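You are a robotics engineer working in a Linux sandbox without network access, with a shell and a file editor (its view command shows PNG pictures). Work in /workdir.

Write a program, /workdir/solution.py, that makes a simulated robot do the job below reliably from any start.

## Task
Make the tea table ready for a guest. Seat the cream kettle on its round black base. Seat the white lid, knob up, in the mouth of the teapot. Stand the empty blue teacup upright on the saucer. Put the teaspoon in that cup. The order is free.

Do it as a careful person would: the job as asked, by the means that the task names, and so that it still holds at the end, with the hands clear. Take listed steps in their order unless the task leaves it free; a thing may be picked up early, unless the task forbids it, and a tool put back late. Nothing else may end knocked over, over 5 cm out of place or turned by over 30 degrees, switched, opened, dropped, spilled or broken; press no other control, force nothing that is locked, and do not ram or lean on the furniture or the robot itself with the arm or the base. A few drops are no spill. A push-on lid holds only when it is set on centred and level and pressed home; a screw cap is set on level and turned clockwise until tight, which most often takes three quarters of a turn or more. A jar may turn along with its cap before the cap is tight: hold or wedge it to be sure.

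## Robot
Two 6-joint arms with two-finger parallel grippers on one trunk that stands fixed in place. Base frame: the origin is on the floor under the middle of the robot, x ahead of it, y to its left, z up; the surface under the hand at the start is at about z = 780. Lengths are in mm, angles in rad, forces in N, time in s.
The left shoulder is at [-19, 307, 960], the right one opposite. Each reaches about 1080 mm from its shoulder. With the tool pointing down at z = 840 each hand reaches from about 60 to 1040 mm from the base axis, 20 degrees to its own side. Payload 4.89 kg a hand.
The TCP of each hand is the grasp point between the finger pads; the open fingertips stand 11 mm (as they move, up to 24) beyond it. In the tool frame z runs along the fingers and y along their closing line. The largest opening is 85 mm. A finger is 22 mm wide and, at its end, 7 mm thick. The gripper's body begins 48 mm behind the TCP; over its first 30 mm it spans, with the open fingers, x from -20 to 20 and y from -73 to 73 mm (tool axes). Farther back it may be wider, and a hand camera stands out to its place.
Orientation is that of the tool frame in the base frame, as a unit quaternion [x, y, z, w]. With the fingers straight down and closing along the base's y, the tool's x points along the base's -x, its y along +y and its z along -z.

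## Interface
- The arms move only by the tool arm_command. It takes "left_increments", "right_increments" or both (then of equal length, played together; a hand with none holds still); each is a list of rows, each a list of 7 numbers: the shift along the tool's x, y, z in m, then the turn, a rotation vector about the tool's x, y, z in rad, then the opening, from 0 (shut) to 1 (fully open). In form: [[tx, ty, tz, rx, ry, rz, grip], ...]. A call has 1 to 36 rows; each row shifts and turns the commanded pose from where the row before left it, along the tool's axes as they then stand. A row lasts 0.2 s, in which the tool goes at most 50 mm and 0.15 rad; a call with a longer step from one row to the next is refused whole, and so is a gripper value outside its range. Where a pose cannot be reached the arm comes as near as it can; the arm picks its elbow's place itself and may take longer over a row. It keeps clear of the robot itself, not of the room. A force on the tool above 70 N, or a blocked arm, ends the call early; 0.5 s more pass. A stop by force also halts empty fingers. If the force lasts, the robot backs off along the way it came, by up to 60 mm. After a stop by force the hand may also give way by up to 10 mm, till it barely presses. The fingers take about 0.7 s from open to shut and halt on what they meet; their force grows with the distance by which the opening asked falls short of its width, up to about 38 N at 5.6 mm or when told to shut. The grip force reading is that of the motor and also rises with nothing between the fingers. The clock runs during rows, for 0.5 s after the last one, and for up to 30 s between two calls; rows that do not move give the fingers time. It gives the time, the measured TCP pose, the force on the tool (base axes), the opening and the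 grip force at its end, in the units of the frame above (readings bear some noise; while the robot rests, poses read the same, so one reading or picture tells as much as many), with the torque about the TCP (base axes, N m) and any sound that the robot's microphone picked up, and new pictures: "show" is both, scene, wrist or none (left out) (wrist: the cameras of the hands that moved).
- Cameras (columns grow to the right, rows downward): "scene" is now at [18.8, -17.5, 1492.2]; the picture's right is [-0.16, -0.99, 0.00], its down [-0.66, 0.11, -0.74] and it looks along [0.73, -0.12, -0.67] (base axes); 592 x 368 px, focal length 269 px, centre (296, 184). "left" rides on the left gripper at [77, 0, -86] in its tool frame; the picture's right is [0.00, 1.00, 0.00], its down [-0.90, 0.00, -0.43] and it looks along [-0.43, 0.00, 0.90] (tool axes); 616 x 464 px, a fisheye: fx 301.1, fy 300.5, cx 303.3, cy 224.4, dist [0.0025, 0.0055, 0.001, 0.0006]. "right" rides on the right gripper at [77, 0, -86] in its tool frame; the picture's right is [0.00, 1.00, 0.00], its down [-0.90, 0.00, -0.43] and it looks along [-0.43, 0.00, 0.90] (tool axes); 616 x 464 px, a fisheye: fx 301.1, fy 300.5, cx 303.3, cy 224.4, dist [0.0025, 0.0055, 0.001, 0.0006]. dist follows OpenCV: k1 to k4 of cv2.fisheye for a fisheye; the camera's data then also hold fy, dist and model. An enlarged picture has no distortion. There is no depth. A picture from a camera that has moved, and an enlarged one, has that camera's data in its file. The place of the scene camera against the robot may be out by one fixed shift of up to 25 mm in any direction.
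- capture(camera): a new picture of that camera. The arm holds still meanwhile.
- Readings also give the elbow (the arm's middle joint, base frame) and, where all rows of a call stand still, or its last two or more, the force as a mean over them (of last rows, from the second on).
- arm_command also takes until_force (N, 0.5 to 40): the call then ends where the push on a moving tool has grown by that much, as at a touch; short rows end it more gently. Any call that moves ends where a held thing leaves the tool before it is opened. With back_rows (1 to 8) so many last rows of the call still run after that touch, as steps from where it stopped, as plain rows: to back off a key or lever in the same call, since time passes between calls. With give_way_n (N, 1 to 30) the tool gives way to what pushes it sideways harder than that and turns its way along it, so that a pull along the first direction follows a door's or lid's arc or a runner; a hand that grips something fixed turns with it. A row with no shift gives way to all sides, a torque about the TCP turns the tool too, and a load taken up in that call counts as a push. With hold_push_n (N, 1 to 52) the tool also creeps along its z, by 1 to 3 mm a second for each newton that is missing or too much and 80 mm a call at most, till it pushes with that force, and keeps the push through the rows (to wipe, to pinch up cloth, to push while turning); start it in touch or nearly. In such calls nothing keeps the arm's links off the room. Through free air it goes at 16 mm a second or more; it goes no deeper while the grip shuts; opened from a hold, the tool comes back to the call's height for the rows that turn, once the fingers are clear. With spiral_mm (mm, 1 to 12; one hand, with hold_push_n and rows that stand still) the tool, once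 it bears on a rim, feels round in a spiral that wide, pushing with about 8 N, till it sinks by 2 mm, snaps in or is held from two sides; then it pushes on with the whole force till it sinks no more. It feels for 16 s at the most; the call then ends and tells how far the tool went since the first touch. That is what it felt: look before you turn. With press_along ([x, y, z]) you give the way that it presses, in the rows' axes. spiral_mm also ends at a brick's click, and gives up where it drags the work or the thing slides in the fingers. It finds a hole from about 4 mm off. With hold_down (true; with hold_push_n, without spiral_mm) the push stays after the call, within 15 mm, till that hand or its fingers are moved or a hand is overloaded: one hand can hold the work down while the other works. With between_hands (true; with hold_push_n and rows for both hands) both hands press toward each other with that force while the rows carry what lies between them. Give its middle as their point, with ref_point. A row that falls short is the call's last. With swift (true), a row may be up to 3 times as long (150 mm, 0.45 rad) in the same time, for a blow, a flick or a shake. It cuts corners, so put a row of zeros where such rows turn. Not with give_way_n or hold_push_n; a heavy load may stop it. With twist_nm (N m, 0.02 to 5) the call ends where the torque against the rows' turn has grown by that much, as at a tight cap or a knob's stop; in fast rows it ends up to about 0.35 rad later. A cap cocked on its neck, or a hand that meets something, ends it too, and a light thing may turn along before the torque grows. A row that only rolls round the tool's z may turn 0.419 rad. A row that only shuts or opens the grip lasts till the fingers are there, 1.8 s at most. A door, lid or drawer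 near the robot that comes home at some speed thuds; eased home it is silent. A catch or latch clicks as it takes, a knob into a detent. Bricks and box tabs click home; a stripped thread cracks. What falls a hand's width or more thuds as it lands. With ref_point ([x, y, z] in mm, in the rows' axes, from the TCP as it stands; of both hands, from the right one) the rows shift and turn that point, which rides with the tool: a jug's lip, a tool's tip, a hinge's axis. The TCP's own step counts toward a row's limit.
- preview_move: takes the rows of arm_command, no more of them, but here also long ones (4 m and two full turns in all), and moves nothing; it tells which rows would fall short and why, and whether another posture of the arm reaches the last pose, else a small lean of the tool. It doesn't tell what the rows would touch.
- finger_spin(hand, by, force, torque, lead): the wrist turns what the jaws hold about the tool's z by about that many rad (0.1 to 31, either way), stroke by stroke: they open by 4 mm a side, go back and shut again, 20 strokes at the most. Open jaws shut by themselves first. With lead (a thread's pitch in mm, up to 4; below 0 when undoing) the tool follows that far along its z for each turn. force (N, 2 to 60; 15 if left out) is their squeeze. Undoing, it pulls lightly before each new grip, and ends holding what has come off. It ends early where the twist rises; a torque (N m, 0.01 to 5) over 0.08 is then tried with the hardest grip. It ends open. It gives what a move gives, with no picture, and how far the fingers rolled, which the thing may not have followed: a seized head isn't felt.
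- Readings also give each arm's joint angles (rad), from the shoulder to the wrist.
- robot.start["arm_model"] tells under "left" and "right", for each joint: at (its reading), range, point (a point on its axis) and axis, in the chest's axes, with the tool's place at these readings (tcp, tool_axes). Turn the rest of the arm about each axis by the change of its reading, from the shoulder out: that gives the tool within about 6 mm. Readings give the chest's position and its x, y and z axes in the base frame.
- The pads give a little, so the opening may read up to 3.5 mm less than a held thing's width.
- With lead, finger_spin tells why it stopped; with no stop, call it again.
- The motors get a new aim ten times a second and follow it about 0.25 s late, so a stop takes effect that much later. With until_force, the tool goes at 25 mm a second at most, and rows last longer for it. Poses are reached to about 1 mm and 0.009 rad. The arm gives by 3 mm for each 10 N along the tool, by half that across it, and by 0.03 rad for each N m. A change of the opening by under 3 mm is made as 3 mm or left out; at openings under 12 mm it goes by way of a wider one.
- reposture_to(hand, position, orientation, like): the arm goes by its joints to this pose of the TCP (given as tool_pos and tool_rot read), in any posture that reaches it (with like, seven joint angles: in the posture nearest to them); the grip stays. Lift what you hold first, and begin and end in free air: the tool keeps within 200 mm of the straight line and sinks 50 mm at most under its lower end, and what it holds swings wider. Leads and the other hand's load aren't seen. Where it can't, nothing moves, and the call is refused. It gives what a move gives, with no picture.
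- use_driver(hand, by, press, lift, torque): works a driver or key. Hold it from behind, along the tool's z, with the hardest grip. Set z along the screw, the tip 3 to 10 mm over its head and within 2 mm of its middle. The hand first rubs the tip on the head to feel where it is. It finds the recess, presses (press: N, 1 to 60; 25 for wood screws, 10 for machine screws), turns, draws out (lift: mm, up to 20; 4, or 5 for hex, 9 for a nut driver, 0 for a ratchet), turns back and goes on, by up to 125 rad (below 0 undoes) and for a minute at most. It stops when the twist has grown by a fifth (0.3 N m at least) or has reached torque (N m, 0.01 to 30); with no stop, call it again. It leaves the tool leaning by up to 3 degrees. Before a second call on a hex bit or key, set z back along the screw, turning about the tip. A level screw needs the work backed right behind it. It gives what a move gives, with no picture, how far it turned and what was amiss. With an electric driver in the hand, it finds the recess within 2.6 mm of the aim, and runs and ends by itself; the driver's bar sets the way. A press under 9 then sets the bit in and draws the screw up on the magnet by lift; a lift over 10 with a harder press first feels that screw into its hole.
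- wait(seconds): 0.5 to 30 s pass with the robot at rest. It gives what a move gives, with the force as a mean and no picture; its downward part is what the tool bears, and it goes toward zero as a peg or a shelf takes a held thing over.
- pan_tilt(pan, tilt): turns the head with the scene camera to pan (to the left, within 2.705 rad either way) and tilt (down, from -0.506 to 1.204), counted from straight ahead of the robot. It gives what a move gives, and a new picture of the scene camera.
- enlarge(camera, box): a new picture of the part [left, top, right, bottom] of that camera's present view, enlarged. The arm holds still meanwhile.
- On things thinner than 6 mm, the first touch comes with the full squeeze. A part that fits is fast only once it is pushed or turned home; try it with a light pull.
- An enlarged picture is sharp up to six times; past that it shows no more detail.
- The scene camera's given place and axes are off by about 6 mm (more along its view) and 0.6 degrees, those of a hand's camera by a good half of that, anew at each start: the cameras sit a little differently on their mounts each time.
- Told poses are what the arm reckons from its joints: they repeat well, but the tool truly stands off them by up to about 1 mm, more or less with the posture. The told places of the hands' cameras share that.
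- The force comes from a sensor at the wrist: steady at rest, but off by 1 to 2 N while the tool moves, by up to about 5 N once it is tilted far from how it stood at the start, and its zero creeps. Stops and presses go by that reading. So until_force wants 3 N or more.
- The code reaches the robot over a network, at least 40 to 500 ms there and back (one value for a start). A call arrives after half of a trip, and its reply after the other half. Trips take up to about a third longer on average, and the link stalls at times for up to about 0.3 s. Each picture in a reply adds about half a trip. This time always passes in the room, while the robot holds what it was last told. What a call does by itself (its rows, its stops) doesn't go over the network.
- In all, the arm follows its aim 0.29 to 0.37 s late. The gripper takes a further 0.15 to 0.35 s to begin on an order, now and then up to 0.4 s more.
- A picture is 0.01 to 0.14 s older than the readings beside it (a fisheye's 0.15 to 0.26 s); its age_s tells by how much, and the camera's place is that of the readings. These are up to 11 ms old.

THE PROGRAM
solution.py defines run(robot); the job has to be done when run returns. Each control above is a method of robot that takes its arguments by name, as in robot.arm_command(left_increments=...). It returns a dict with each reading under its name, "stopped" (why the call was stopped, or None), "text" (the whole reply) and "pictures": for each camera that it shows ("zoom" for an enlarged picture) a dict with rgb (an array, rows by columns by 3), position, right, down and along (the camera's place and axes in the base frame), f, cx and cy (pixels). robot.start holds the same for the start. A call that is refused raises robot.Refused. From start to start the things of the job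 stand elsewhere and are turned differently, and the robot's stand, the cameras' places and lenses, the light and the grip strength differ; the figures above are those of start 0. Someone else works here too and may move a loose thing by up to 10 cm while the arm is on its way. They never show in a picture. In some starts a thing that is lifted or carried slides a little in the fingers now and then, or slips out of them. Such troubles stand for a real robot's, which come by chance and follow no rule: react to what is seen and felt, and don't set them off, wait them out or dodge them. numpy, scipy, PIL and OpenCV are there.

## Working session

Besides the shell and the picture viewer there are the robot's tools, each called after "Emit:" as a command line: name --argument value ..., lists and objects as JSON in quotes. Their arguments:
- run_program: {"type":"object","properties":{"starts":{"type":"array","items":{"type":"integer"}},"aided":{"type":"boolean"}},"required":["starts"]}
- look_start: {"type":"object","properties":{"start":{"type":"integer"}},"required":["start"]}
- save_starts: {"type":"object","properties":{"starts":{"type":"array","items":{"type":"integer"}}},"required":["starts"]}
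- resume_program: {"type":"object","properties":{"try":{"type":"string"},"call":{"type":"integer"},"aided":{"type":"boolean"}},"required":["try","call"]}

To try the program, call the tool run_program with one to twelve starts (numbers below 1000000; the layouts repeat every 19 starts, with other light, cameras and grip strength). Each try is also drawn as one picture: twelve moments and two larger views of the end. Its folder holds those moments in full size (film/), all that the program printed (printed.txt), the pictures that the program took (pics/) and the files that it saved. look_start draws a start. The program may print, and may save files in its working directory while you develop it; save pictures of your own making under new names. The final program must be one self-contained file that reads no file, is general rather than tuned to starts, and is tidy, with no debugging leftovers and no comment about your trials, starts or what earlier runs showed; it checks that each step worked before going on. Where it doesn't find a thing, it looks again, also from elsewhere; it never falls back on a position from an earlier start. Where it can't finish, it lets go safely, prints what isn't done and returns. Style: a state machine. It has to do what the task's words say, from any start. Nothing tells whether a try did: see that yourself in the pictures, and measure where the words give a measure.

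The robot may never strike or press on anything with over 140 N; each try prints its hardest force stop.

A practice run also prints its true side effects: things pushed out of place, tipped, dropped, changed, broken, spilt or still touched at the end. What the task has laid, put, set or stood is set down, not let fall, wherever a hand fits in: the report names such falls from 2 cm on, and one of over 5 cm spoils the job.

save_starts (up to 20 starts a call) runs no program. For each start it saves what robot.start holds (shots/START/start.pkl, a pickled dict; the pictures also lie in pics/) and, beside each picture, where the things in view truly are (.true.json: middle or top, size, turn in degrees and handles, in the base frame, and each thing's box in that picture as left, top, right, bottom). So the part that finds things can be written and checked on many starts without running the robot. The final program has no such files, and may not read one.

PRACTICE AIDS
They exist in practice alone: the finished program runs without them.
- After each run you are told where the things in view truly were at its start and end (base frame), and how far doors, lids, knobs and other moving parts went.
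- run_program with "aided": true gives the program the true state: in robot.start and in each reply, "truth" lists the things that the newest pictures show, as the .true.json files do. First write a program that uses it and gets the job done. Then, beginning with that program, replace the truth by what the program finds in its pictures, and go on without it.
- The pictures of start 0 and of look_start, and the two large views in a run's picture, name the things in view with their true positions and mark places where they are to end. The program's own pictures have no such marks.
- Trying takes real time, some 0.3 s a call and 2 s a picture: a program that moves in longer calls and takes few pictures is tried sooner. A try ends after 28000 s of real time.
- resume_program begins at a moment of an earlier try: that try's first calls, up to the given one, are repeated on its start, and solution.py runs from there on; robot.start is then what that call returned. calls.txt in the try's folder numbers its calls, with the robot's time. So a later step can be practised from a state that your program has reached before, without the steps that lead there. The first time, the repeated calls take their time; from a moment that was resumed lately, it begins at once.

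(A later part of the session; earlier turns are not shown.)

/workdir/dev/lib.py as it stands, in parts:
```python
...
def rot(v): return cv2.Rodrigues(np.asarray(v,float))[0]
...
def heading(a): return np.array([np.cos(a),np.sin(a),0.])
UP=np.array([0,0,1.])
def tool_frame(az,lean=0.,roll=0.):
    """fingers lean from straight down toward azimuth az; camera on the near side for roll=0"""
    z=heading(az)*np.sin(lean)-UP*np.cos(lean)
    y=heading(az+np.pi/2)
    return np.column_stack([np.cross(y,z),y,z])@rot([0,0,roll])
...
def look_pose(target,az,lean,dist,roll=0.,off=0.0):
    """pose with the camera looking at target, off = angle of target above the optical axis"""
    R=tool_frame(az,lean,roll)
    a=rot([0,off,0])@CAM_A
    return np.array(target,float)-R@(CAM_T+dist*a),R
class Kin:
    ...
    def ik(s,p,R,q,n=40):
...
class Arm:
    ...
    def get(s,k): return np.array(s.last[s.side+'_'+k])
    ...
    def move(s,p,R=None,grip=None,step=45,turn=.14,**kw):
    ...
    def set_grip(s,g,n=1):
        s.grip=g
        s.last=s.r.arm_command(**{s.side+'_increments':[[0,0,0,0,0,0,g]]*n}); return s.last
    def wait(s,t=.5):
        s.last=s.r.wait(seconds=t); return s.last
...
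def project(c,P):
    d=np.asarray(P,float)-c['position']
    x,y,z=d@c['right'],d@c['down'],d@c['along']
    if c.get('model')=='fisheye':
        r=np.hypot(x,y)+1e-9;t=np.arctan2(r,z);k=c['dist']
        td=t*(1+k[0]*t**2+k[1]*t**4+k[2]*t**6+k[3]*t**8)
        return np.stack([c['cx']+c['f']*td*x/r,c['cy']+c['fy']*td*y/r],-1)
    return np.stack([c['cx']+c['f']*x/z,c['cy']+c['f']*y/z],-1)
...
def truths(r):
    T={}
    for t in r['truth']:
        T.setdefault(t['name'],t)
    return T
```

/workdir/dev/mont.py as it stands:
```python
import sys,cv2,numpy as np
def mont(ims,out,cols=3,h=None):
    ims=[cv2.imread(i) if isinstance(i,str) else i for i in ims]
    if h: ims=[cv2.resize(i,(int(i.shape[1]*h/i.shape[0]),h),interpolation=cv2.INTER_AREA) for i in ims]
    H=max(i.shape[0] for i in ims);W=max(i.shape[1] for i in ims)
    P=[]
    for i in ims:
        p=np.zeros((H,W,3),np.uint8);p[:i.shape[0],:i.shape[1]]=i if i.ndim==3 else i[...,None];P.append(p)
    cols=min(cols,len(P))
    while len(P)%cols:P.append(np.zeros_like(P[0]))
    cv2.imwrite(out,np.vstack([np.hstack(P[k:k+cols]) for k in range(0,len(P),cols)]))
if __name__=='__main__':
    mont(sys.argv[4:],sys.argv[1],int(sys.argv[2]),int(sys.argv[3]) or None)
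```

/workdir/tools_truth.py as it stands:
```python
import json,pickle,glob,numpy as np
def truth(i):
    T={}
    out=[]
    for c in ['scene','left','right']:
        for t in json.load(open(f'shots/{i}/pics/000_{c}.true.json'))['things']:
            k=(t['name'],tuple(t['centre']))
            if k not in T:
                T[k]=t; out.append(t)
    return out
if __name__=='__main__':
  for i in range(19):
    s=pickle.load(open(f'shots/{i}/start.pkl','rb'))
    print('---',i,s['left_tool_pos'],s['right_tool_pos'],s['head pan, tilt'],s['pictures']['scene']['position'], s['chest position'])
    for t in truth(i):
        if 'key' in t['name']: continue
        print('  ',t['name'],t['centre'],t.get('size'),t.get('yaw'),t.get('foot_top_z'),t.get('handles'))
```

Emit:
run_program --starts '[11]' --aided true

```text
start 11: the program ran to its end; ended at 113 s after 87 calls; force stops 0; side effects: none; picture: runs/005_start11/film.png
truly, at the start (base frame, mm): kettle middle [983.0, -530.0, 938.0], turned 168.0 degrees; kettle base middle [1138.0, -337.0, 851.0], turned 51.0 degrees; teapot lid middle [901.0, -277.0, 860.0], turned 13.0 degrees; teapot middle [930.0, -61.0, 899.0], turned -45.0 degrees; floral teacup middle [752.0, -329.0, 868.0], turned 8.0 degrees; floral saucer middle [489.0, -47.0, 849.0], turned 67.0 degrees; teaspoon middle [820.0, -139.0, 847.0], turned 167.0 degrees; Q key middle [419.0, -654.0, 841.0], slid to -0.0 (shut 0.0, open 6.0); A key middle [397.0, -644.0, 833.0], slid to -0.0 (shut 0.0, open 6.0); Z key middle [375.0, -633.0, 825.0], slid to -0.0 (shut 0.0, open 6.0); W key middle [404.0, -669.0, 841.0], slid to -0.0 (shut 0.0, open 6.0); S key middle [382.0, -658.0, 833.0], slid to -0.0 (shut 0.0, open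 6.0); X key middle [360.0, -648.0, 825.0], slid to -0.0 (shut 0.0, open 6.0); E key middle [389.0, -684.0, 841.0], slid to -0.0 (shut 0.0, open 6.0); D key middle [368.0, -673.0, 833.0], slid to -0.0 (shut 0.0, open 6.0); C key middle [346.0, -663.0, 825.0], slid to -0.0 (shut 0.0, open 6.0)
truly, at the end (base frame, mm): kettle middle [916.0, -506.0, 938.0], turned 160.0 degrees; kettle base middle [1138.0, -337.0, 851.0], turned 51.0 degrees; teapot lid middle [901.0, -277.0, 860.0], turned 13.0 degrees; teapot middle [930.0, -61.0, 899.0], turned -45.0 degrees; floral teacup middle [752.0, -329.0, 868.0], turned 8.0 degrees; floral saucer middle [489.0, -47.0, 849.0], turned 67.0 degrees; teaspoon middle [820.0, -139.0, 847.0], turned 167.0 degrees; kettle lid middle [942.0, -516.0, 1039.0], turned to -0.0 degrees (shut 0.0, open 82.0); kettle switch middle [927.0, -407.0, 862.0], turned to 0.0 degrees (shut 0.0, open 14.0); tea tin middle [805.0, -745.0, 1471.0], turned -134.0 degrees
truly, parts that move: Q key slides from 0 (shut) to 6 (open) mm: -0 at the start, -0 to -0 on the way, -0 at the end; A key slides from 0 (shut) to 6 (open) mm: -0 at the start, -0 to -0 on the way, -0 at the end; Z key slides from 0 (shut) to 6 (open) mm: -0 at the start, -0 to -0 on the way, -0 at the end; W key slides from 0 (shut) to 6 (open) mm: -0 at the start, -0 to -0 on the way, -0 at the end; S key slides from 0 (shut) to 6 (open) mm: -0 at the start, -0 to -0 on the way, -0 at the end; X key slides from 0 (shut) to 6 (open) mm: -0 at the start, -0 to -0 on the way, -0 at the end; E key slides from 0 (shut) to 6 (open) mm: -0 at the start, -0 to -0 on the way, -0 at the end; D key slides from 0 (shut) to 6 (open) mm: -0 at the start, -0 to -0 on the way, -0 at the end
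.7  {}
   kettle [977.0, -530.0, 938.0] 168.0 0 [840.0, 1036.0]
lift t 36.0 p [ 908.3 -514.2 1029.3] F [ 2.7  2.7 -7.4] T [-0.24  0.33 -0.36] w 25.5 ff 22.6  {}
   sag [ 0. -0. -0.]
   kettle [960.0, -526.0, 957.0] 168.0 11 [839.0, 1074.0]
   kettle [960.0, -526.0, 957.0] 168.0 11 [839.0, 1074.0]
down t 42.8 p [ 905.7 -513.4 1005.9] F [-4.3  3.7  2.1] T [-0.2   0.12 -0.29] w 22.1 ff 18.7  {}
   kettle [953.0, -523.0, 938.0] 167.0 0 [840.0, 1036.0]
vert 60 [-0.28  0.68  1.7   3.42  1.52 -0.03] 0.022638494107639746
at t 51.0 p [ 866.8 -503.   975.3] F [2.1 3.1 1.6] T [-0.12  0.41 -0.47] w 50.8 ff 0.0  {}
shut t 53.8 p [ 866.8 -503.   975.3] F [2.  2.9 1.4] T [-0.06  0.37 -0.35] w 22.3 ff 28.1  {}
   kettle [953.0, -524.0, 938.0] 167.0 0 [840.0, 1036.0]
lift t 57.2 p [ 867.3 -503.9 1004.3] F [ 3.8  3.8 -8.2] T [-0.15  0.56 -0.6 ] w 22.3 ff 27.3  {}
   sag [-0.    0.01 -0.  ]
   kettle [948.0, -523.0, 953.0] 167.0 9 [839.0, 1066.0]
   kettle [948.0, -523.0, 953.0] 167.0 9 [839.0, 1066.0]
down t 63.9 p [ 864.6 -501.8  980.7] F [-4.   4.9  0.7] T [-0.22  0.18 -0.56] w 22.3 ff 27.4  {}
   kettle [948.0, -522.0, 938.0] 167.0 0 [840.0, 1036.0]
top20 [-0.27  0.67  1.11  2.13  1.56 -0.04] 0.0043861760519116316
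at t 73.4 p [ 891.3 -508.4 1016.6] F [1.1 1.  0.9] T [-0.08  0.2  -0.06] w 51.3 ff 0.1  {}
shut t 76.3 p [ 891.4 -508.1 1016.6] F [1.9 1.4 1. ] T [-0.08  0.27  0.03] w 23.7 ff 27.9  {}
   kettle [948.0, -522.0, 938.0] 167.0 0 [840.0, 1036.0]
lift t 79.8 p [ 892.1 -509.  1045.6] F [  1.9   1.4 -10.6] T [-0.11  0.5  -0.11] w 23.7 ff 28.0  {}
   sag [ 0.  0. -0.]
   kettle [931.0, -519.0, 957.0] 167.0 12 [839.0, 1076.0]
   kettle [931.0, -519.0, 957.0] 167.0 12 [839.0, 1076.0]
down t 86.5 p [ 886.7 -507.  1037.7] F [-15.3   5.7  20.3] T [-0.24  0.1  -0.12] w 23.7 ff 27.4  {}
   kettle [924.0, -508.0, 938.0] 160.0 0 [840.0, 1036.0]
top0 [-0.25  0.83  0.71  1.54  1.57  0.1 ] 0.004179452290109622
at t 95.2 p [ 873.3 -489.5 1018.3] F [ 0.3 -0.4  1.1] T [ 0.06  0.02 -0.01] w 51.3 ff 0.1  {}
shut t 98.0 p [ 873.3 -488.8 1018.4] F [0.  2.9 1.1] T [ 0.01 -0.03  0.03] w 23.7 ff 27.6  {}
   kettle [923.0, -508.0, 938.0] 160.0 0 [840.0, 1036.0]
lift t 101.7 p [ 874.2 -490.  1047.9] F [  0.7  -0.1 -11.3] T [ 0.04  0.27 -0.04] w 23.7 ff 28.3  {}
   sag [-0.  0. -0.]
   kettle [907.0, -503.0, 957.0] 160.0 12 [839.0, 1076.0]
   kettle [907.0, -503.0, 957.0] 160.0 12 [839.0, 1076.0]
down t 108.3 p [ 873.  -489.1 1020. ] F [ 0.   0.5 -5.5] T [-0.06 -0.12  0.03] w 23.7 ff 27.7  {}
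```

```bash
cd /workdir; head -24 runs/005_start11/printed.txt; python3 dev/mont.py /tmp/a.png 5 300 $(ls runs/005_start11/pics/*_right.png | tail -5) $(ls runs/005_start11/pics/*zoom.png | awk 'NR%4==0')
```

```text
   kettle [983.0, -530.0, 938.0] 168.0 0 [840.0, 1036.0]
corner45 [-0.28  0.64  1.44  2.86  1.52 -0.05] 0.0003605877089517297
at t 8.6 p [ 907.1 -514.5 1008. ] F [1.5 2.9 1.5] T [-0.23  0.32 -0.34] w 51.3 ff 0.1  {}
shut t 11.3 p [ 907.1 -514.1 1008. ] F [0.9 4.2 1.7] T [-0.28  0.12 -0.15] w 23.7 ff 28.1  {}
   kettle [983.0, -530.0, 938.0] 169.0 0 [840.0, 1036.0]
lift t 14.8 p [ 907.1 -514.5 1037.4] F [ 2.   2.7 -7.6] T [-0.14  0.47 -0.31] w 23.7 ff 27.4  {}
   sag [-0.    0.01 -0.  ]
   kettle [969.0, -528.0, 954.0] 168.0 10 [839.0, 1070.0]
   kettle [969.0, -528.0, 954.0] 168.0 10 [839.0, 1070.0]
down t 21.5 p [ 905.5 -513.9 1012.9] F [-2.1  3.6  0.7] T [-0.24  0.23 -0.33] w 23.2 ff 27.6  {}
   kettle [977.0, -529.0, 938.0] 168.0 0 [840.0, 1036.0]
corner45 deep [-0.28  0.66  1.44  2.88  1.52 -0.05] 8.557958991650099e-05
at t 29.8 p [ 907.9 -513.8  999.6] F [2.2 2.8 1.6] T [-0.2   0.43 -0.34] w 51.3 ff 0.0  {}
shut t 32.5 p [ 908.9 -514.6  998.1] F [6.6 1.6 1.8] T [-0.19  0.38 -0.27] w 26.5 ff 20.7  {}
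   kettle [977.0, -530.0, 938.0] 168.0 0 [840.0, 1036.0]
lift t 36.0 p [ 908.3 -514.2 1029.3] F [ 2.7  2.7 -7.4] T [-0.24  0.33 -0.36] w 25.5 ff 22.6  {}
   sag [ 0. -0. -0.]
   kettle [960.0, -526.0, 957.0] 168.0 11 [839.0, 1074.0]
   kettle [960.0, -526.0, 957.0] 168.0 11 [839.0, 1074.0]
down t 42.8 p [ 905.7 -513.4 1005.9] F [-4.3  3.7  2.1] T [-0.2   0.12 -0.29] w 22.1 ff 18.7  {}
   kettle [953.0, -523.0, 938.0] 167.0 0 [840.0, 1036.0]
vert 60 [-0.28  0.68  1.7   3.42  1.52 -0.03] 0.022638494107639746
at t 51.0 p [ 866.8 -503.   975.3] F [2.1 3.1 1.6] T [-0.12  0.41 -0.47] w 50.8 ff 0.0  {}
shut t 53.8 p [ 866.8 -503.   975.3] F [2.  2.9 1.4] T [-0.06  0.37 -0.35] w 22.3 ff 28.1  {}
```

View /tmp/a.png

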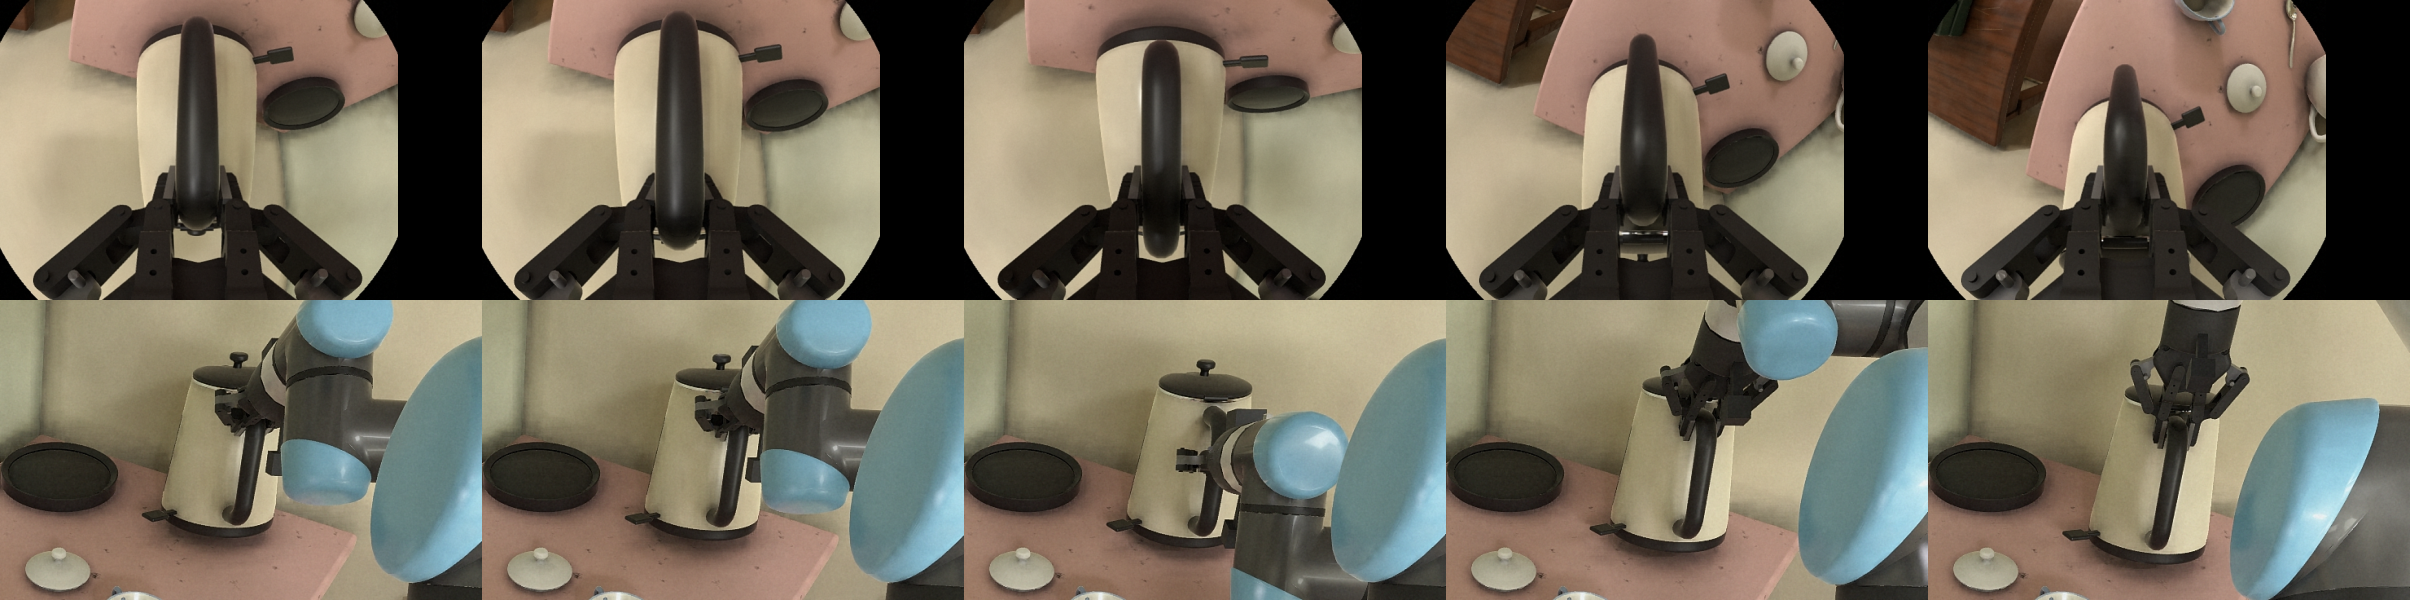

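```bash
cd /workdir; cat > dev/ktest.py <<'E'
import sys; sys.path.insert(0,'/workdir/dev')
from lib import *
np.set_printoptions(precision=2,suppress=True,linewidth=150)
def run_tests(robot,tests,lift=50):
    L=Arm(robot,'left');A=Arm(robot,'right')
    L.move([300,350,1250],tool_frame(0))
    A.last=L.last
    def kettle(tag=''):
        cam=robot.start['pictures']['scene']
        u,v=project(cam,[np.array([930,-520,960.])])[0]
        r=robot.enlarge(camera='scene',box=[int(u-70),int(v-50),int(u+70),int(v+45)])
        k=truths(r)['kettle']
        if tag: print('   kettle',tag,k['centre'],k['yaw'],'TILT',k['tilt'],k['foot_top_z'])
        h=heading(np.radians(k['yaw']))
        return np.array([*k['centre'][:2],840.])-34*h,h
    def test(name,rz,lean,swing=0,roll=0,spin=0,grip=.6,hold=0,back=90,side=0):
        o,h=kettle()
        p=o+rz[0]*h+rz[1]*UP+side*np.cross(UP,h)
        az=np.arctan2(-h[1],-h[0])
        R=tool_frame(az,np.radians(lean),np.radians(spin))
        R=rot(UP*np.radians(swing))@rot(h*np.radians(roll))@R
        q,e=A.kin.ik(p,R,A.q,100);print('==',name,rz,lean,swing,roll,spin,q,round(e,1))
        if e>1: return
        A.move(p-back*R[:,2]+40*UP,R,grip)
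        A.move(p-back*R[:,2],R,grip)
        A.move(p,R,step=15);A.wait();F0,T0=A.get('contact_force'),A.get('torque')
        def info(t): print('  ',t,'dp',A.p-p,'F',A.get('contact_force')-F0,'T',A.get('torque')-T0,'w',A.get('width'),'ff',A.get('finger_force'))
        A.set_grip(hold,2);A.wait();info('shut')
        robot.capture(camera='right')
        A.move(A.p+lift*UP,step=5);A.wait(2);info('lift')
        kettle('up');robot.capture(camera='right')
        A.move(p,R,step=5);A.wait()
        A.set_grip(grip,3)
        A.move(p-back*R[:,2],R,grip,step=20)
        A.move(A.p+40*UP)
    A.move([700,-480,1150],tool_frame(0,.6,0))
    for t in tests: test(**t)
E
cat > solution.py <<'E'
import sys; sys.path.insert(0,'/workdir/dev')
from ktest import *
def run(robot):
    run_tests(robot,[
     dict(name='throat45',rz=(96,148),lean=45),
     dict(name='throat65',rz=(96,135),lean=65),
     dict(name='throat65mid',rz=(103,135),lean=65),
     dict(name='throat30',rz=(96,150),lean=30),
     dict(name='throat75',rz=(94,145),lean=75),
    ])
E
```

```text
(no output)
```

Emit:
run_program --starts '[11]' --aided true

```text
start 11: the program ran to its end; ended at 119 s after 87 calls; force stops 0; side effects: none; picture: runs/006_start11/film.png
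truly, at the start (base frame, mm): kettle middle [983.0, -530.0, 938.0], turned 168.0 degrees; kettle base middle [1138.0, -337.0, 851.0], turned 51.0 degrees; teapot lid middle [901.0, -277.0, 860.0], turned 13.0 degrees; teapot middle [930.0, -61.0, 899.0], turned -45.0 degrees; floral teacup middle [752.0, -329.0, 868.0], turned 8.0 degrees; floral saucer middle [489.0, -47.0, 849.0], turned 67.0 degrees; teaspoon middle [820.0, -139.0, 847.0], turned 167.0 degrees; Q key middle [419.0, -654.0, 841.0], slid to -0.0 (shut 0.0, open 6.0); A key middle [397.0, -644.0, 833.0], slid to -0.0 (shut 0.0, open 6.0); Z key middle [375.0, -633.0, 825.0], slid to -0.0 (shut 0.0, open 6.0); W key middle [404.0, -669.0, 841.0], slid to -0.0 (shut 0.0, open 6.0); S key middle [382.0, -658.0, 833.0], slid to -0.0 (shut 0.0, open 6.0); X key middle [360.0, -648.0, 825.0], slid to -0.0 (shut 0.0, open 6.0); E key middle [389.0, -684.0, 841.0], slid to -0.0 (shut 0.0, open 6.0); D key middle [368.0, -673.0, 833.0], slid to -0.0 (shut 0.0, open 6.0); C key middle [346.0, -663.0, 825.0], slid to -0.0 (shut 0.0, open 6.0)
truly, at the end (base frame, mm): kettle middle [950.0, -527.0, 938.0], turned 169.0 degrees; kettle base middle [1138.0, -337.0, 851.0], turned 51.0 degrees; teapot lid middle [901.0, -277.0, 860.0], turned 13.0 degrees; teapot middle [930.0, -61.0, 899.0], turned -45.0 degrees; floral teacup middle [752.0, -329.0, 868.0], turned 8.0 degrees; floral saucer middle [489.0, -47.0, 849.0], turned 67.0 degrees; teaspoon middle [820.0, -139.0, 847.0], turned 167.0 degrees; kettle lid middle [977.0, -533.0, 1039.0], turned to -0.0 degrees (shut 0.0, open 82.0); kettle switch middle [944.0, -428.0, 862.0], turned to 0.0 degrees (shut 0.0, open 14.0)
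truly, parts that move: Q key slides from 0 (shut) to 6 (open) mm: -0 at the start, -0 to -0 on the way, -0 at the end; A key slides from 0 (shut) to 6 (open) mm: -0 at the start, -0 to -0 on the way, -0 at the end; Z key slides from 0 (shut) to 6 (open) mm: -0 at the start, -0 to -0 on the way, -0 at the end; W key slides from 0 (shut) to 6 (open) mm: -0 at the start, -0 to -0 on the way, -0 at the end; S key slides from 0 (shut) to 6 (open) mm: -0 at the start, -0 to -0 on the way, -0 at the end; X key slides from 0 (shut) to 6 (open) mm: -0 at the start, -0 to -0 on the way, -0 at the end; E key slides from 0 (shut) to 6 (open) mm: -0 at the start, -0 to -0 on the way, -0 at the end; D key slides from 0 (shut) to 6 (open) mm: -0 at the start, -0 to -0 on the way, -0 at the end
== throat45 (96, 148) 45 0 0 0 [-0.28  0.7   1.39  2.88  1.52 -0.05] 0.0
   shut dp [ 0.25  0.11 -0.1 ] F [0.5 1.  0. ] T [0.02 0.11 0.  ] w 22.3 ff 18.2
   lift dp [ 1.35 -0.49 45.9 ] F [  0.8  -0.3 -11.7] T [0.09 0.14 0.02] w 22.3 ff 18.3
   kettle up [962.0, -526.0, 963.0] 168.0 TILT 16 [839.0, 1088.0]
== throat65 (96, 135) 65 0 0 0 [-0.3   0.79  1.55  3.47  1.47 -0.05] 0.0
   shut dp [-0.44  0.17 -0.2 ] F [-0.1  1.7  0.6] T [0.02 0.02 0.06] w 24.8 ff 17.3
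stopped stopped in row 10 (right hand): the held thing left the tool; the commanded pose is now the measured one
   lift dp [ 0.26 -1.13 48.9 ] F [ 1.4  0.1 -8.1] T [-0.03  0.02 -0.07] w 22.3 ff 18.1
   kettle up [957.0, -528.0, 960.0] 170.0 TILT 14 [839.0, 1081.0]
== throat65mid (103, 135) 65 0 0 0 [-0.3   0.77  1.59  3.49  1.47 -0.05] 0.0
   shut dp [ 1.33 -0.27 -0.3 ] F [ 2.9 -0.7 -0.4] T [ 0.03 -0.09  0.03] w 23.2 ff 18.2
   lift dp [ 1.43 -0.77 47.  ] F [ 1.3 -0.2 -9.5] T [0.03 0.   0.  ] w 21.2 ff 18.8
   kettle up [955.0, -527.0, 957.0] 170.0 TILT 12 [839.0, 1076.0]
== throat30 (96, 150) 30 0 0 0 [-0.29  0.67  1.27  2.47  1.52 -0.08] 0.0
   shut dp [0.16 0.17 0.7 ] F [0.2 0.2 0.1] T [ 0.01 -0.14  0.09] w 21.6 ff 18.1
   lift dp [ 0.96 -0.43 46.  ] F [  0.6  -0.7 -11.6] T [0.12 0.17 0.04] w 22.3 ff 18.0
   kettle up [941.0, -524.0, 966.0] 169.0 TILT 18 [839.0, 1092.0]
== throat75 (94, 145) 75 0 0 0 [-0.31  0.82  1.61  3.74  1.46 -0.03] 0.0
   shut dp [ 0.5  -0.25 -0.6 ] F [0.5 1.3 0.3] T [0.   0.03 0.04] w 23.7 ff 18.6
   lift dp [ 0.9  -0.95 49.7 ] F [  0.5   0.1 -14.5] T [ 0.13  0.75 -0.04] w 22.1 ff 18.2
   kettle up [943.0, -526.0, 968.0] 169.0 TILT 9 [854.0, 1082.0]
```

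```bash
cd /workdir; python3 - <<'E'
import sys,glob; sys.path.insert(0,'dev')
from mont import *
f=sorted(glob.glob('runs/006_start11/pics/*_right.png'))[1:]
g=lambda p:(255*(cv2.imread(p)/255.)**.55).astype(np.uint8)
mont([g(f[k])[:,100:516] for k in (0,1,8,9)],'/tmp/a.png',4)
E
```

```text
(no output)
```

View /tmp/a.png

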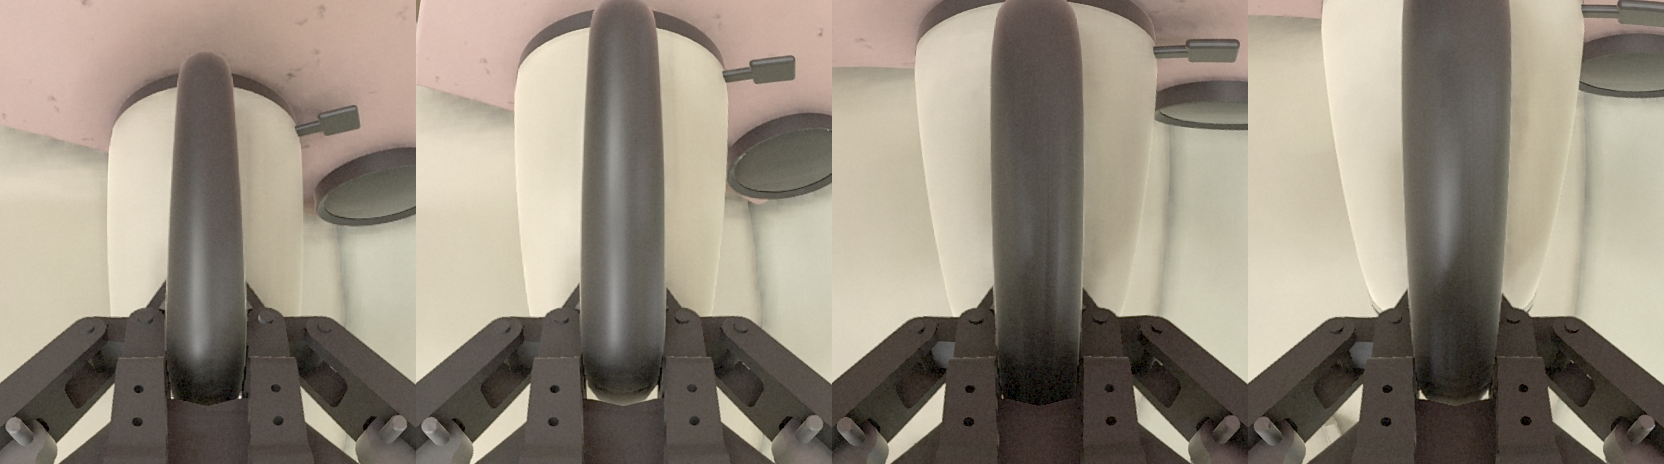

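```bash
cd /workdir; python3 - <<'E'
s=open('dev/ktest.py').read()
s=s.replace("def run_tests(robot,tests,lift=50):","def run_tests(robot,tests,lift=50,flip=False):")
s=s.replace("""    A.move([700,-480,1150],tool_frame(0,.6,0))
""","""    if flip:
        p=np.array([700,-480,1150.]);R=tool_frame(0,1.57,np.pi)
        q,e=A.kin.ik(p,R,[-.3,0,1.5,.3,-1.57,0],100);print(q,e)
        A.last=robot.reposture_to(hand='right',position=list(p),orientation=list(Rot.from_matrix(R).as_quat()),like=[*q[:2],0,*q[2:]]);A.info('flip');print(A.q)
    else: A.move([700,-480,1150],tool_frame(0,.6,0))
""")
s=s.replace("""        kettle('up');robot.capture(camera='right')
""","""        kettle('up');robot.capture(camera='right')
        robot.enlarge(camera='left',box=[218,60,398,240])
""")
s=s.replace("""    L.move([300,350,1250],tool_frame(0))
""","""    L.move([450,150,1150],tool_frame(-.8,.8))
    L.move(*look_pose([900,-510,980],-.95,1.0,600,0,.25))
""")
open('dev/ktest.py','w').write(s)
E
cat > solution.py <<'E'
import sys; sys.path.insert(0,'/workdir/dev')
from ktest import *
def run(robot):
    run_tests(robot,[
     dict(name='a',rz=(92,150),lean=90,spin=180),
     dict(name='b',rz=(92,135),lean=90,spin=180),
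     dict(name='c',rz=(92,150),lean=80,spin=180),
     dict(name='d',rz=(100,152),lean=90,spin=180),
     dict(name='e',rz=(92,158),lean=100,spin=180),
    ],flip=True)
E
```

```text
(no output)
```

Emit:
run_program --starts '[11]' --aided true

```text
start 11: the program ran to its end; ended at 134 s after 93 calls; force stops 0; side effects: none; picture: runs/007_start11/film.png
truly, at the start (base frame, mm): kettle middle [983.0, -530.0, 938.0], turned 168.0 degrees; kettle base middle [1138.0, -337.0, 851.0], turned 51.0 degrees; teapot lid middle [901.0, -277.0, 860.0], turned 13.0 degrees; teapot middle [930.0, -61.0, 899.0], turned -45.0 degrees; floral teacup middle [752.0, -329.0, 868.0], turned 8.0 degrees; floral saucer middle [489.0, -47.0, 849.0], turned 67.0 degrees; teaspoon middle [820.0, -139.0, 847.0], turned 167.0 degrees; Q key middle [419.0, -654.0, 841.0], slid to -0.0 (shut 0.0, open 6.0); A key middle [397.0, -644.0, 833.0], slid to -0.0 (shut 0.0, open 6.0); Z key middle [375.0, -633.0, 825.0], slid to -0.0 (shut 0.0, open 6.0); W key middle [404.0, -669.0, 841.0], slid to -0.0 (shut 0.0, open 6.0); S key middle [382.0, -658.0, 833.0], slid to -0.0 (shut 0.0, open 6.0); X key middle [360.0, -648.0, 825.0], slid to -0.0 (shut 0.0, open 6.0); E key middle [389.0, -684.0, 841.0], slid to -0.0 (shut 0.0, open 6.0); D key middle [368.0, -673.0, 833.0], slid to -0.0 (shut 0.0, open 6.0); C key middle [346.0, -663.0, 825.0], slid to -0.0 (shut 0.0, open 6.0)
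truly, at the end (base frame, mm): kettle middle [965.0, -514.0, 938.0], turned 166.0 degrees; kettle base middle [1138.0, -337.0, 851.0], turned 51.0 degrees; teapot lid middle [901.0, -277.0, 860.0], turned 13.0 degrees; teapot middle [930.0, -61.0, 899.0], turned -45.0 degrees; floral teacup middle [752.0, -329.0, 868.0], turned 8.0 degrees; floral saucer middle [489.0, -47.0, 849.0], turned 67.0 degrees; teaspoon middle [820.0, -139.0, 847.0], turned 167.0 degrees; kettle lid middle [992.0, -521.0, 1039.0], turned to -0.0 degrees (shut 0.0, open 82.0); kettle switch middle [965.0, -415.0, 862.0], turned to 0.0 degrees (shut 0.0, open 14.0); floral teacup middle [627.0, 104.0, 868.0], turned 45.0 degrees
truly, parts that move: Q key slides from 0 (shut) to 6 (open) mm: -0 at the start, -0 to -0 on the way, -0 at the end; A key slides from 0 (shut) to 6 (open) mm: -0 at the start, -0 to -0 on the way, -0 at the end; Z key slides from 0 (shut) to 6 (open) mm: -0 at the start, -0 to -0 on the way, -0 at the end; W key slides from 0 (shut) to 6 (open) mm: -0 at the start, -0 to -0 on the way, -0 at the end; S key slides from 0 (shut) to 6 (open) mm: -0 at the start, -0 to -0 on the way, -0 at the end; X key slides from 0 (shut) to 6 (open) mm: -0 at the start, -0 to -0 on the way, -0 at the end; E key slides from 0 (shut) to 6 (open) mm: -0 at the start, -0 to -0 on the way, -0 at the end; D key slides from 0 (shut) to 6 (open) mm: -0 at the start, -0 to -0 on the way, -0 at the end
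[-0.49  0.03  1.89  0.35 -1.08 -0.  ] 0.09171117553385491
flip t 9.7 p [ 699.8 -479.8 1149.7] F [2.6 5.4 1.1] T [ 0.09  0.22 -0.78] w 85.1 ff 0.0  {}
[-0.49  0.03  1.9   0.35 -1.08 -0.01]
== a (92, 150) 90 0 0 180 [-0.29  0.71  1.38  0.52 -1.49 -0.  ] 0.0
   shut dp [-0.77  0.14  0.1 ] F [-0.3  0.7  0.4] T [0.01 0.08 0.08] w 22.3 ff 18.6
   lift dp [-0.87 -0.26 51.  ] F [  0.7  -0.6 -14.1] T [0.16 0.9  0.06] w 22.3 ff 17.8
   kettle up [980.0, -530.0, 983.0] 169.0 TILT 3 [879.0, 1086.0]
== b (92, 135) 90 0 0 180 [-0.27  0.72  1.4   0.55 -1.52 -0.  ] 0.0
   shut dp [-0.09  0.45 -0.6 ] F [0.  0.3 0. ] T [0.09 0.09 0.09] w 22.1 ff 17.6
   lift dp [ 0.51  0.05 47.4 ] F [ 1.3 -0.4 -8. ] T [-0.07 -0.25 -0.07] w 21.2 ff 18.2
   kettle up [975.0, -523.0, 958.0] 168.0 TILT 12 [839.0, 1076.0]
== c (92, 150) 80 0 0 180 [-0.28  0.71  1.27  0.23 -1.5  -0.01] 0.0
   shut dp [-0.17  0.34  0.7 ] F [0.9 0.7 0.1] T [-0.04 -0.15 -0.03] w 22.8 ff 18.9
   lift dp [ 0.23 -0.56 49.7 ] F [  1.3   0.2 -14.5] T [ 0.14  0.87 -0.09] w 22.1 ff 18.3
   kettle up [978.0, -524.0, 978.0] 169.0 TILT 4 [873.0, 1083.0]
== d (100, 152) 90 0 0 180 [-0.28  0.68  1.43  0.53 -1.5  -0.  ] 0.0
   shut dp [ 1.56 -0.02 -1.2 ] F [3.1 0.2 0.3] T [ 0.04  0.2  -0.08] w 21.2 ff 19.1
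   lift dp [ 0.26  0.18 49.3 ] F [  0.6   0.4 -14.1] T [ 0.19  0.89 -0.09] w 21.2 ff 19.1
   kettle up [969.0, -521.0, 981.0] 168.0 TILT 5 [872.0, 1089.0]
== e (92, 158) 100 0 0 180 [-0.25  0.69  1.51  0.81 -1.56  0.  ] 0.0
   shut dp [ 0.08  0.37 -0.4 ] F [2.  1.3 0.2] T [-0.07  0.43  0.22] w 22.8 ff 27.9
   lift dp [-0.82 -0.03 49.7 ] F [  1.   -0.5 -13.5] T [0.24 0.98 0.02] w 22.8 ff 27.7
   kettle up [964.0, -514.0, 985.0] 166.0 TILT 2 [884.0, 1087.0]
```

```bash
cd /workdir; python3 - <<'E'
import sys,glob; sys.path.insert(0,'dev')
from mont import *
f=sorted(glob.glob('runs/007_start11/pics/*_right.png'))[1:]
z=[p for p in sorted(glob.glob('runs/007_start11/pics/*_zoom.png')) if cv2.imread(p).shape[0]==616]
s=[p for p in sorted(glob.glob('runs/007_start11/pics/*_zoom.png')) if cv2.imread(p).shape[0]!=616]
g=lambda p:(255*(cv2.imread(p)/255.)**.6).astype(np.uint8)
mont([g(z[0])[::-1,::-1],g(f[1]),g(s[1])],'/tmp/a.png',3)
E
```

```text
(no output)
```

View /tmp/a.png

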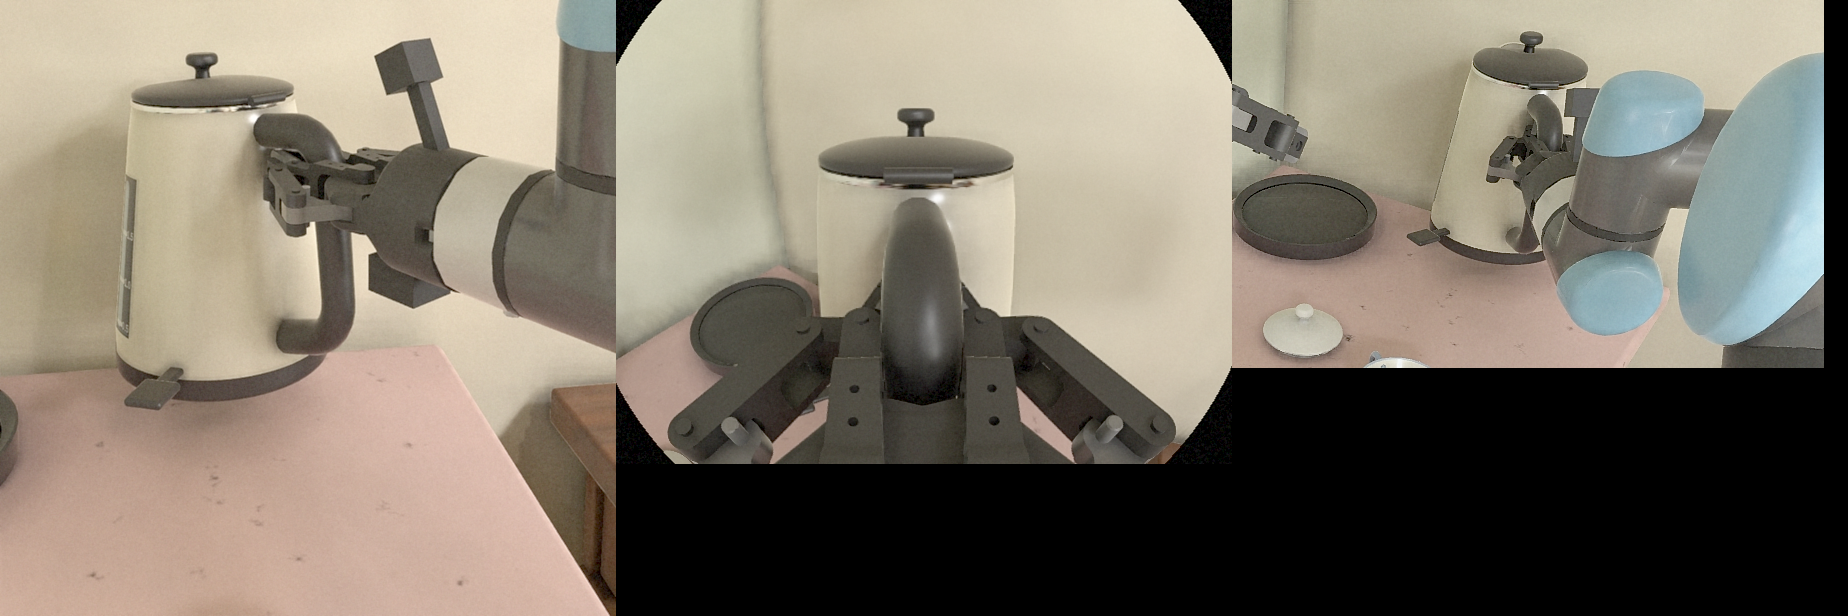

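```bash
cd /workdir
python3 - <<'E'
s=open('/workdir/dev/ktest.py').read()
s=s.replace("    for t in tests: test(**t)","    for t in tests: test(**t)\n    return L,A")
open('/workdir/dev/ktest.py','w').write(s)
E
cat > solution.py <<'E'
import sys; sys.path.insert(0,'/workdir/dev')
from ktest import *
def run(robot):
    L,A=run_tests(robot,[
     dict(name='a',rz=(92,150),lean=70,spin=180),
     dict(name='b',rz=(92,154),lean=85,spin=180),
     dict(name='c',rz=(92,145),lean=85,spin=180),
     dict(name='d',rz=(92,158),lean=85,spin=180),
     dict(name='e',rz=(96,152),lean=85,spin=180),
     dict(name='f',rz=(92,154),lean=60,spin=180),
     dict(name='g',rz=(94,152),lean=85,spin=180,swing=20,side=-11),
     dict(name='h',rz=(92,152),lean=85,spin=180,side=3),
    ],flip=True)
    L.last=A.last
    L.log=[]
    for p,az,lean in [([450,100,1200],.0,1.3),([400,0,1200],.9,1.3),([300,150,1300],1.0,1.3),([500,-50,1350],0,1.4)]:
        L.move(p,tool_frame(az,lean));L.wait()
        L.log.append(robot.capture(camera='left')['pictures']['left'])
    pickle.dump(L.log,open('log.pkl','wb'))
E
```

```text
(no output)
```

Emit:
run_program --starts '[11]' --aided true

```text
start 11: the program ran to its end; ended at 213 s after 159 calls; force stops 0; side effects: none; picture: runs/008_start11/film.png
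truly, at the start (base frame, mm): kettle middle [983.0, -530.0, 938.0], turned 168.0 degrees; kettle base middle [1138.0, -337.0, 851.0], turned 51.0 degrees; teapot lid middle [901.0, -277.0, 860.0], turned 13.0 degrees; teapot middle [930.0, -61.0, 899.0], turned -45.0 degrees; floral teacup middle [752.0, -329.0, 868.0], turned 8.0 degrees; floral saucer middle [489.0, -47.0, 849.0], turned 67.0 degrees; teaspoon middle [820.0, -139.0, 847.0], turned 167.0 degrees; Q key middle [419.0, -654.0, 841.0], slid to -0.0 (shut 0.0, open 6.0); A key middle [397.0, -644.0, 833.0], slid to -0.0 (shut 0.0, open 6.0); Z key middle [375.0, -633.0, 825.0], slid to -0.0 (shut 0.0, open 6.0); W key middle [404.0, -669.0, 841.0], slid to -0.0 (shut 0.0, open 6.0); S key middle [382.0, -658.0, 833.0], slid to -0.0 (shut 0.0, open 6.0); X key middle [360.0, -648.0, 825.0], slid to -0.0 (shut 0.0, open 6.0); E key middle [389.0, -684.0, 841.0], slid to -0.0 (shut 0.0, open 6.0); D key middle [368.0, -673.0, 833.0], slid to -0.0 (shut 0.0, open 6.0); C key middle [346.0, -663.0, 825.0], slid to -0.0 (shut 0.0, open 6.0)
truly, at the end (base frame, mm): kettle middle [949.0, -528.0, 938.0], turned 176.0 degrees; kettle base middle [1138.0, -337.0, 851.0], turned 51.0 degrees; teapot lid middle [901.0, -277.0, 860.0], turned 13.0 degrees; teapot middle [930.0, -61.0, 899.0], turned -45.0 degrees; floral teacup middle [752.0, -329.0, 868.0], turned 8.0 degrees; floral saucer middle [489.0, -47.0, 849.0], turned 67.0 degrees; teaspoon middle [820.0, -139.0, 847.0], turned 167.0 degrees; kettle lid middle [977.0, -530.0, 1039.0], turned to -0.0 degrees (shut 0.0, open 82.0); kettle switch middle [931.0, -430.0, 862.0], turned to 0.0 degrees (shut 0.0, open 14.0); floral teacup middle [916.0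, -637.0, 1448.0], turned -136.0 degrees
truly, parts that move: Q key slides from 0 (shut) to 6 (open) mm: -0 at the start, -0 to -0 on the way, -0 at the end; A key slides from 0 (shut) to 6 (open) mm: -0 at the start, -0 to -0 on the way, -0 at the end; Z key slides from 0 (shut) to 6 (open) mm: -0 at the start, -0 to -0 on the way, -0 at the end; W key slides from 0 (shut) to 6 (open) mm: -0 at the start, -0 to -0 on the way, -0 at the end; S key slides from 0 (shut) to 6 (open) mm: -0 at the start, -0 to -0 on the way, -0 at the end; X key slides from 0 (shut) to 6 (open) mm: -0 at the start, -0 to -0 on the way, -0 at the end; E key slides from 0 (shut) to 6 (open) mm: -0 at the start, -0 to -0 on the way, -0 at the end; D key slides from 0 (shut) to 6 (open) mm: -0 at the start, -0 to -0 on the way, -0 at the end
 {}
[-0.49  0.03  1.9   0.35 -1.08 -0.01]
== a (92, 150) 70 0 0 180 [-0.29  0.75  1.1  -0.08 -1.5  -0.03] 0.0
   shut dp [ 0.43  0.34 -0.7 ] F [0.2 1.  0.4] T [-0.01  0.1  -0.01] w 22.8 ff 18.0
   lift dp [ 0.83  0.24 49.1 ] F [ -0.1  -0.2 -14.1] T [0.13 0.73 0.01] w 22.3 ff 18.0
   kettle up [972.0, -528.0, 972.0] 168.0 TILT 9 [857.0, 1087.0]
== b (92, 154) 85 0 0 180 [-0.29  0.69  1.34  0.37 -1.49 -0.01] 0.0
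   shut dp [-0.17 -0.26 -0.6 ] F [0.5 2.4 0.6] T [ 0.03  0.05 -0.04] w 22.8 ff 18.5
   lift dp [ 0.33  0.04 49.5 ] F [  0.5   0.2 -14.9] T [ 0.15  0.82 -0.05] w 22.3 ff 18.0
   kettle up [977.0, -528.0, 984.0] 169.0 TILT 1 [883.0, 1085.0]
== c (92, 145) 85 0 0 180 [-0.29  0.7   1.35  0.39 -1.49 -0.01] 0.0
   shut dp [0.43 0.04 0.3 ] F [-0.4  1.4 -0.1] T [-0.04 -0.08 -0.13] w 23.2 ff 18.1
   lift dp [ 1.03 -0.66 48.8 ] F [  0.9   0.5 -13.6] T [ 0.16  0.89 -0.11] w 22.8 ff 18.5
   kettle up [970.0, -528.0, 972.0] 168.0 TILT 7 [862.0, 1082.0]
== d (92, 158) 85 0 0 180 [-0.3   0.68  1.35  0.37 -1.47 -0.01] 0.0
   shut dp [-0.37  0.03 -0.3 ] F [0.2 1.5 0.6] T [0.09 0.52 0.18] w 21.6 ff 24.1
   lift dp [-0.37 -1.17 50.5 ] F [  0.1  -0.3 -14.2] T [0.16 0.95 0.02] w 21.6 ff 24.1
   kettle up [976.0, -530.0, 989.0] 169.0 TILT 1 [890.0, 1089.0]
== e (96, 152) 85 0 0 180 [-0.31  0.67  1.37  0.39 -1.44 -0.01] 0.0
   shut dp [ 0.66  0.23 -0.1 ] F [0.4 1.9 0.1] T [-0.01 -0.16  0.01] w 22.1 ff 18.5
   lift dp [ 0.26 -0.87 49.8 ] F [  0.7   0.  -14. ] T [ 0.15  0.98 -0.03] w 21.6 ff 18.5
   kettle up [972.0, -528.0, 982.0] 170.0 TILT 2 [879.0, 1085.0]
== f (92, 154) 60 0 0 180 [-0.29  0.78  0.95 -0.37 -1.49 -0.05] 0.0
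   shut dp [-0.07  0.33 -0.2 ] F [ 0.5  2.7 -0.6] T [-0.02  0.01 -0.06] w 22.3 ff 18.0
   lift dp [ 0.53 -0.77 49.8 ] F [  0.1   0.7 -14.3] T [ 0.05  0.63 -0.1 ] w 23.2 ff 19.5
   kettle up [953.0, -520.0, 974.0] 169.0 TILT 13 [853.0, 1094.0]
== g (94, 152) 85 20 0 180 [-0.41  0.67  1.38  0.38 -1.01 -0.06] 0.0
   shut dp [-0.8   0.25 -0.2 ] F [-2.6  1.1  1.8] T [ 0.11 -0.08 -0.19] w 23.9 ff 17.8
   lift dp [ 0.6  -0.05 48.2 ] F [  0.9   0.3 -13.9] T [ 0.3   0.9  -0.03] w 22.8 ff 18.1
   kettle up [956.0, -520.0, 978.0] 172.0 TILT 7 [864.0, 1091.0]
== h (92, 152) 85 0 0 180 [-0.37  0.63  1.45  0.42 -1.29 -0.03] 0.0
   shut dp [-0.46  1.23  0.6 ] F [-0.2  2.9  0.5] T [-0.03  0.15  0.01] w 22.8 ff 18.5
   lift dp [-0.16 -0.07 50.4 ] F [  0.1   0.4 -14.3] T [ 0.03  0.91 -0.06] w 22.1 ff 18.6
   kettle up [948.0, -529.0, 983.0] 176.0 TILT 2 [882.0, 1084.0]
```

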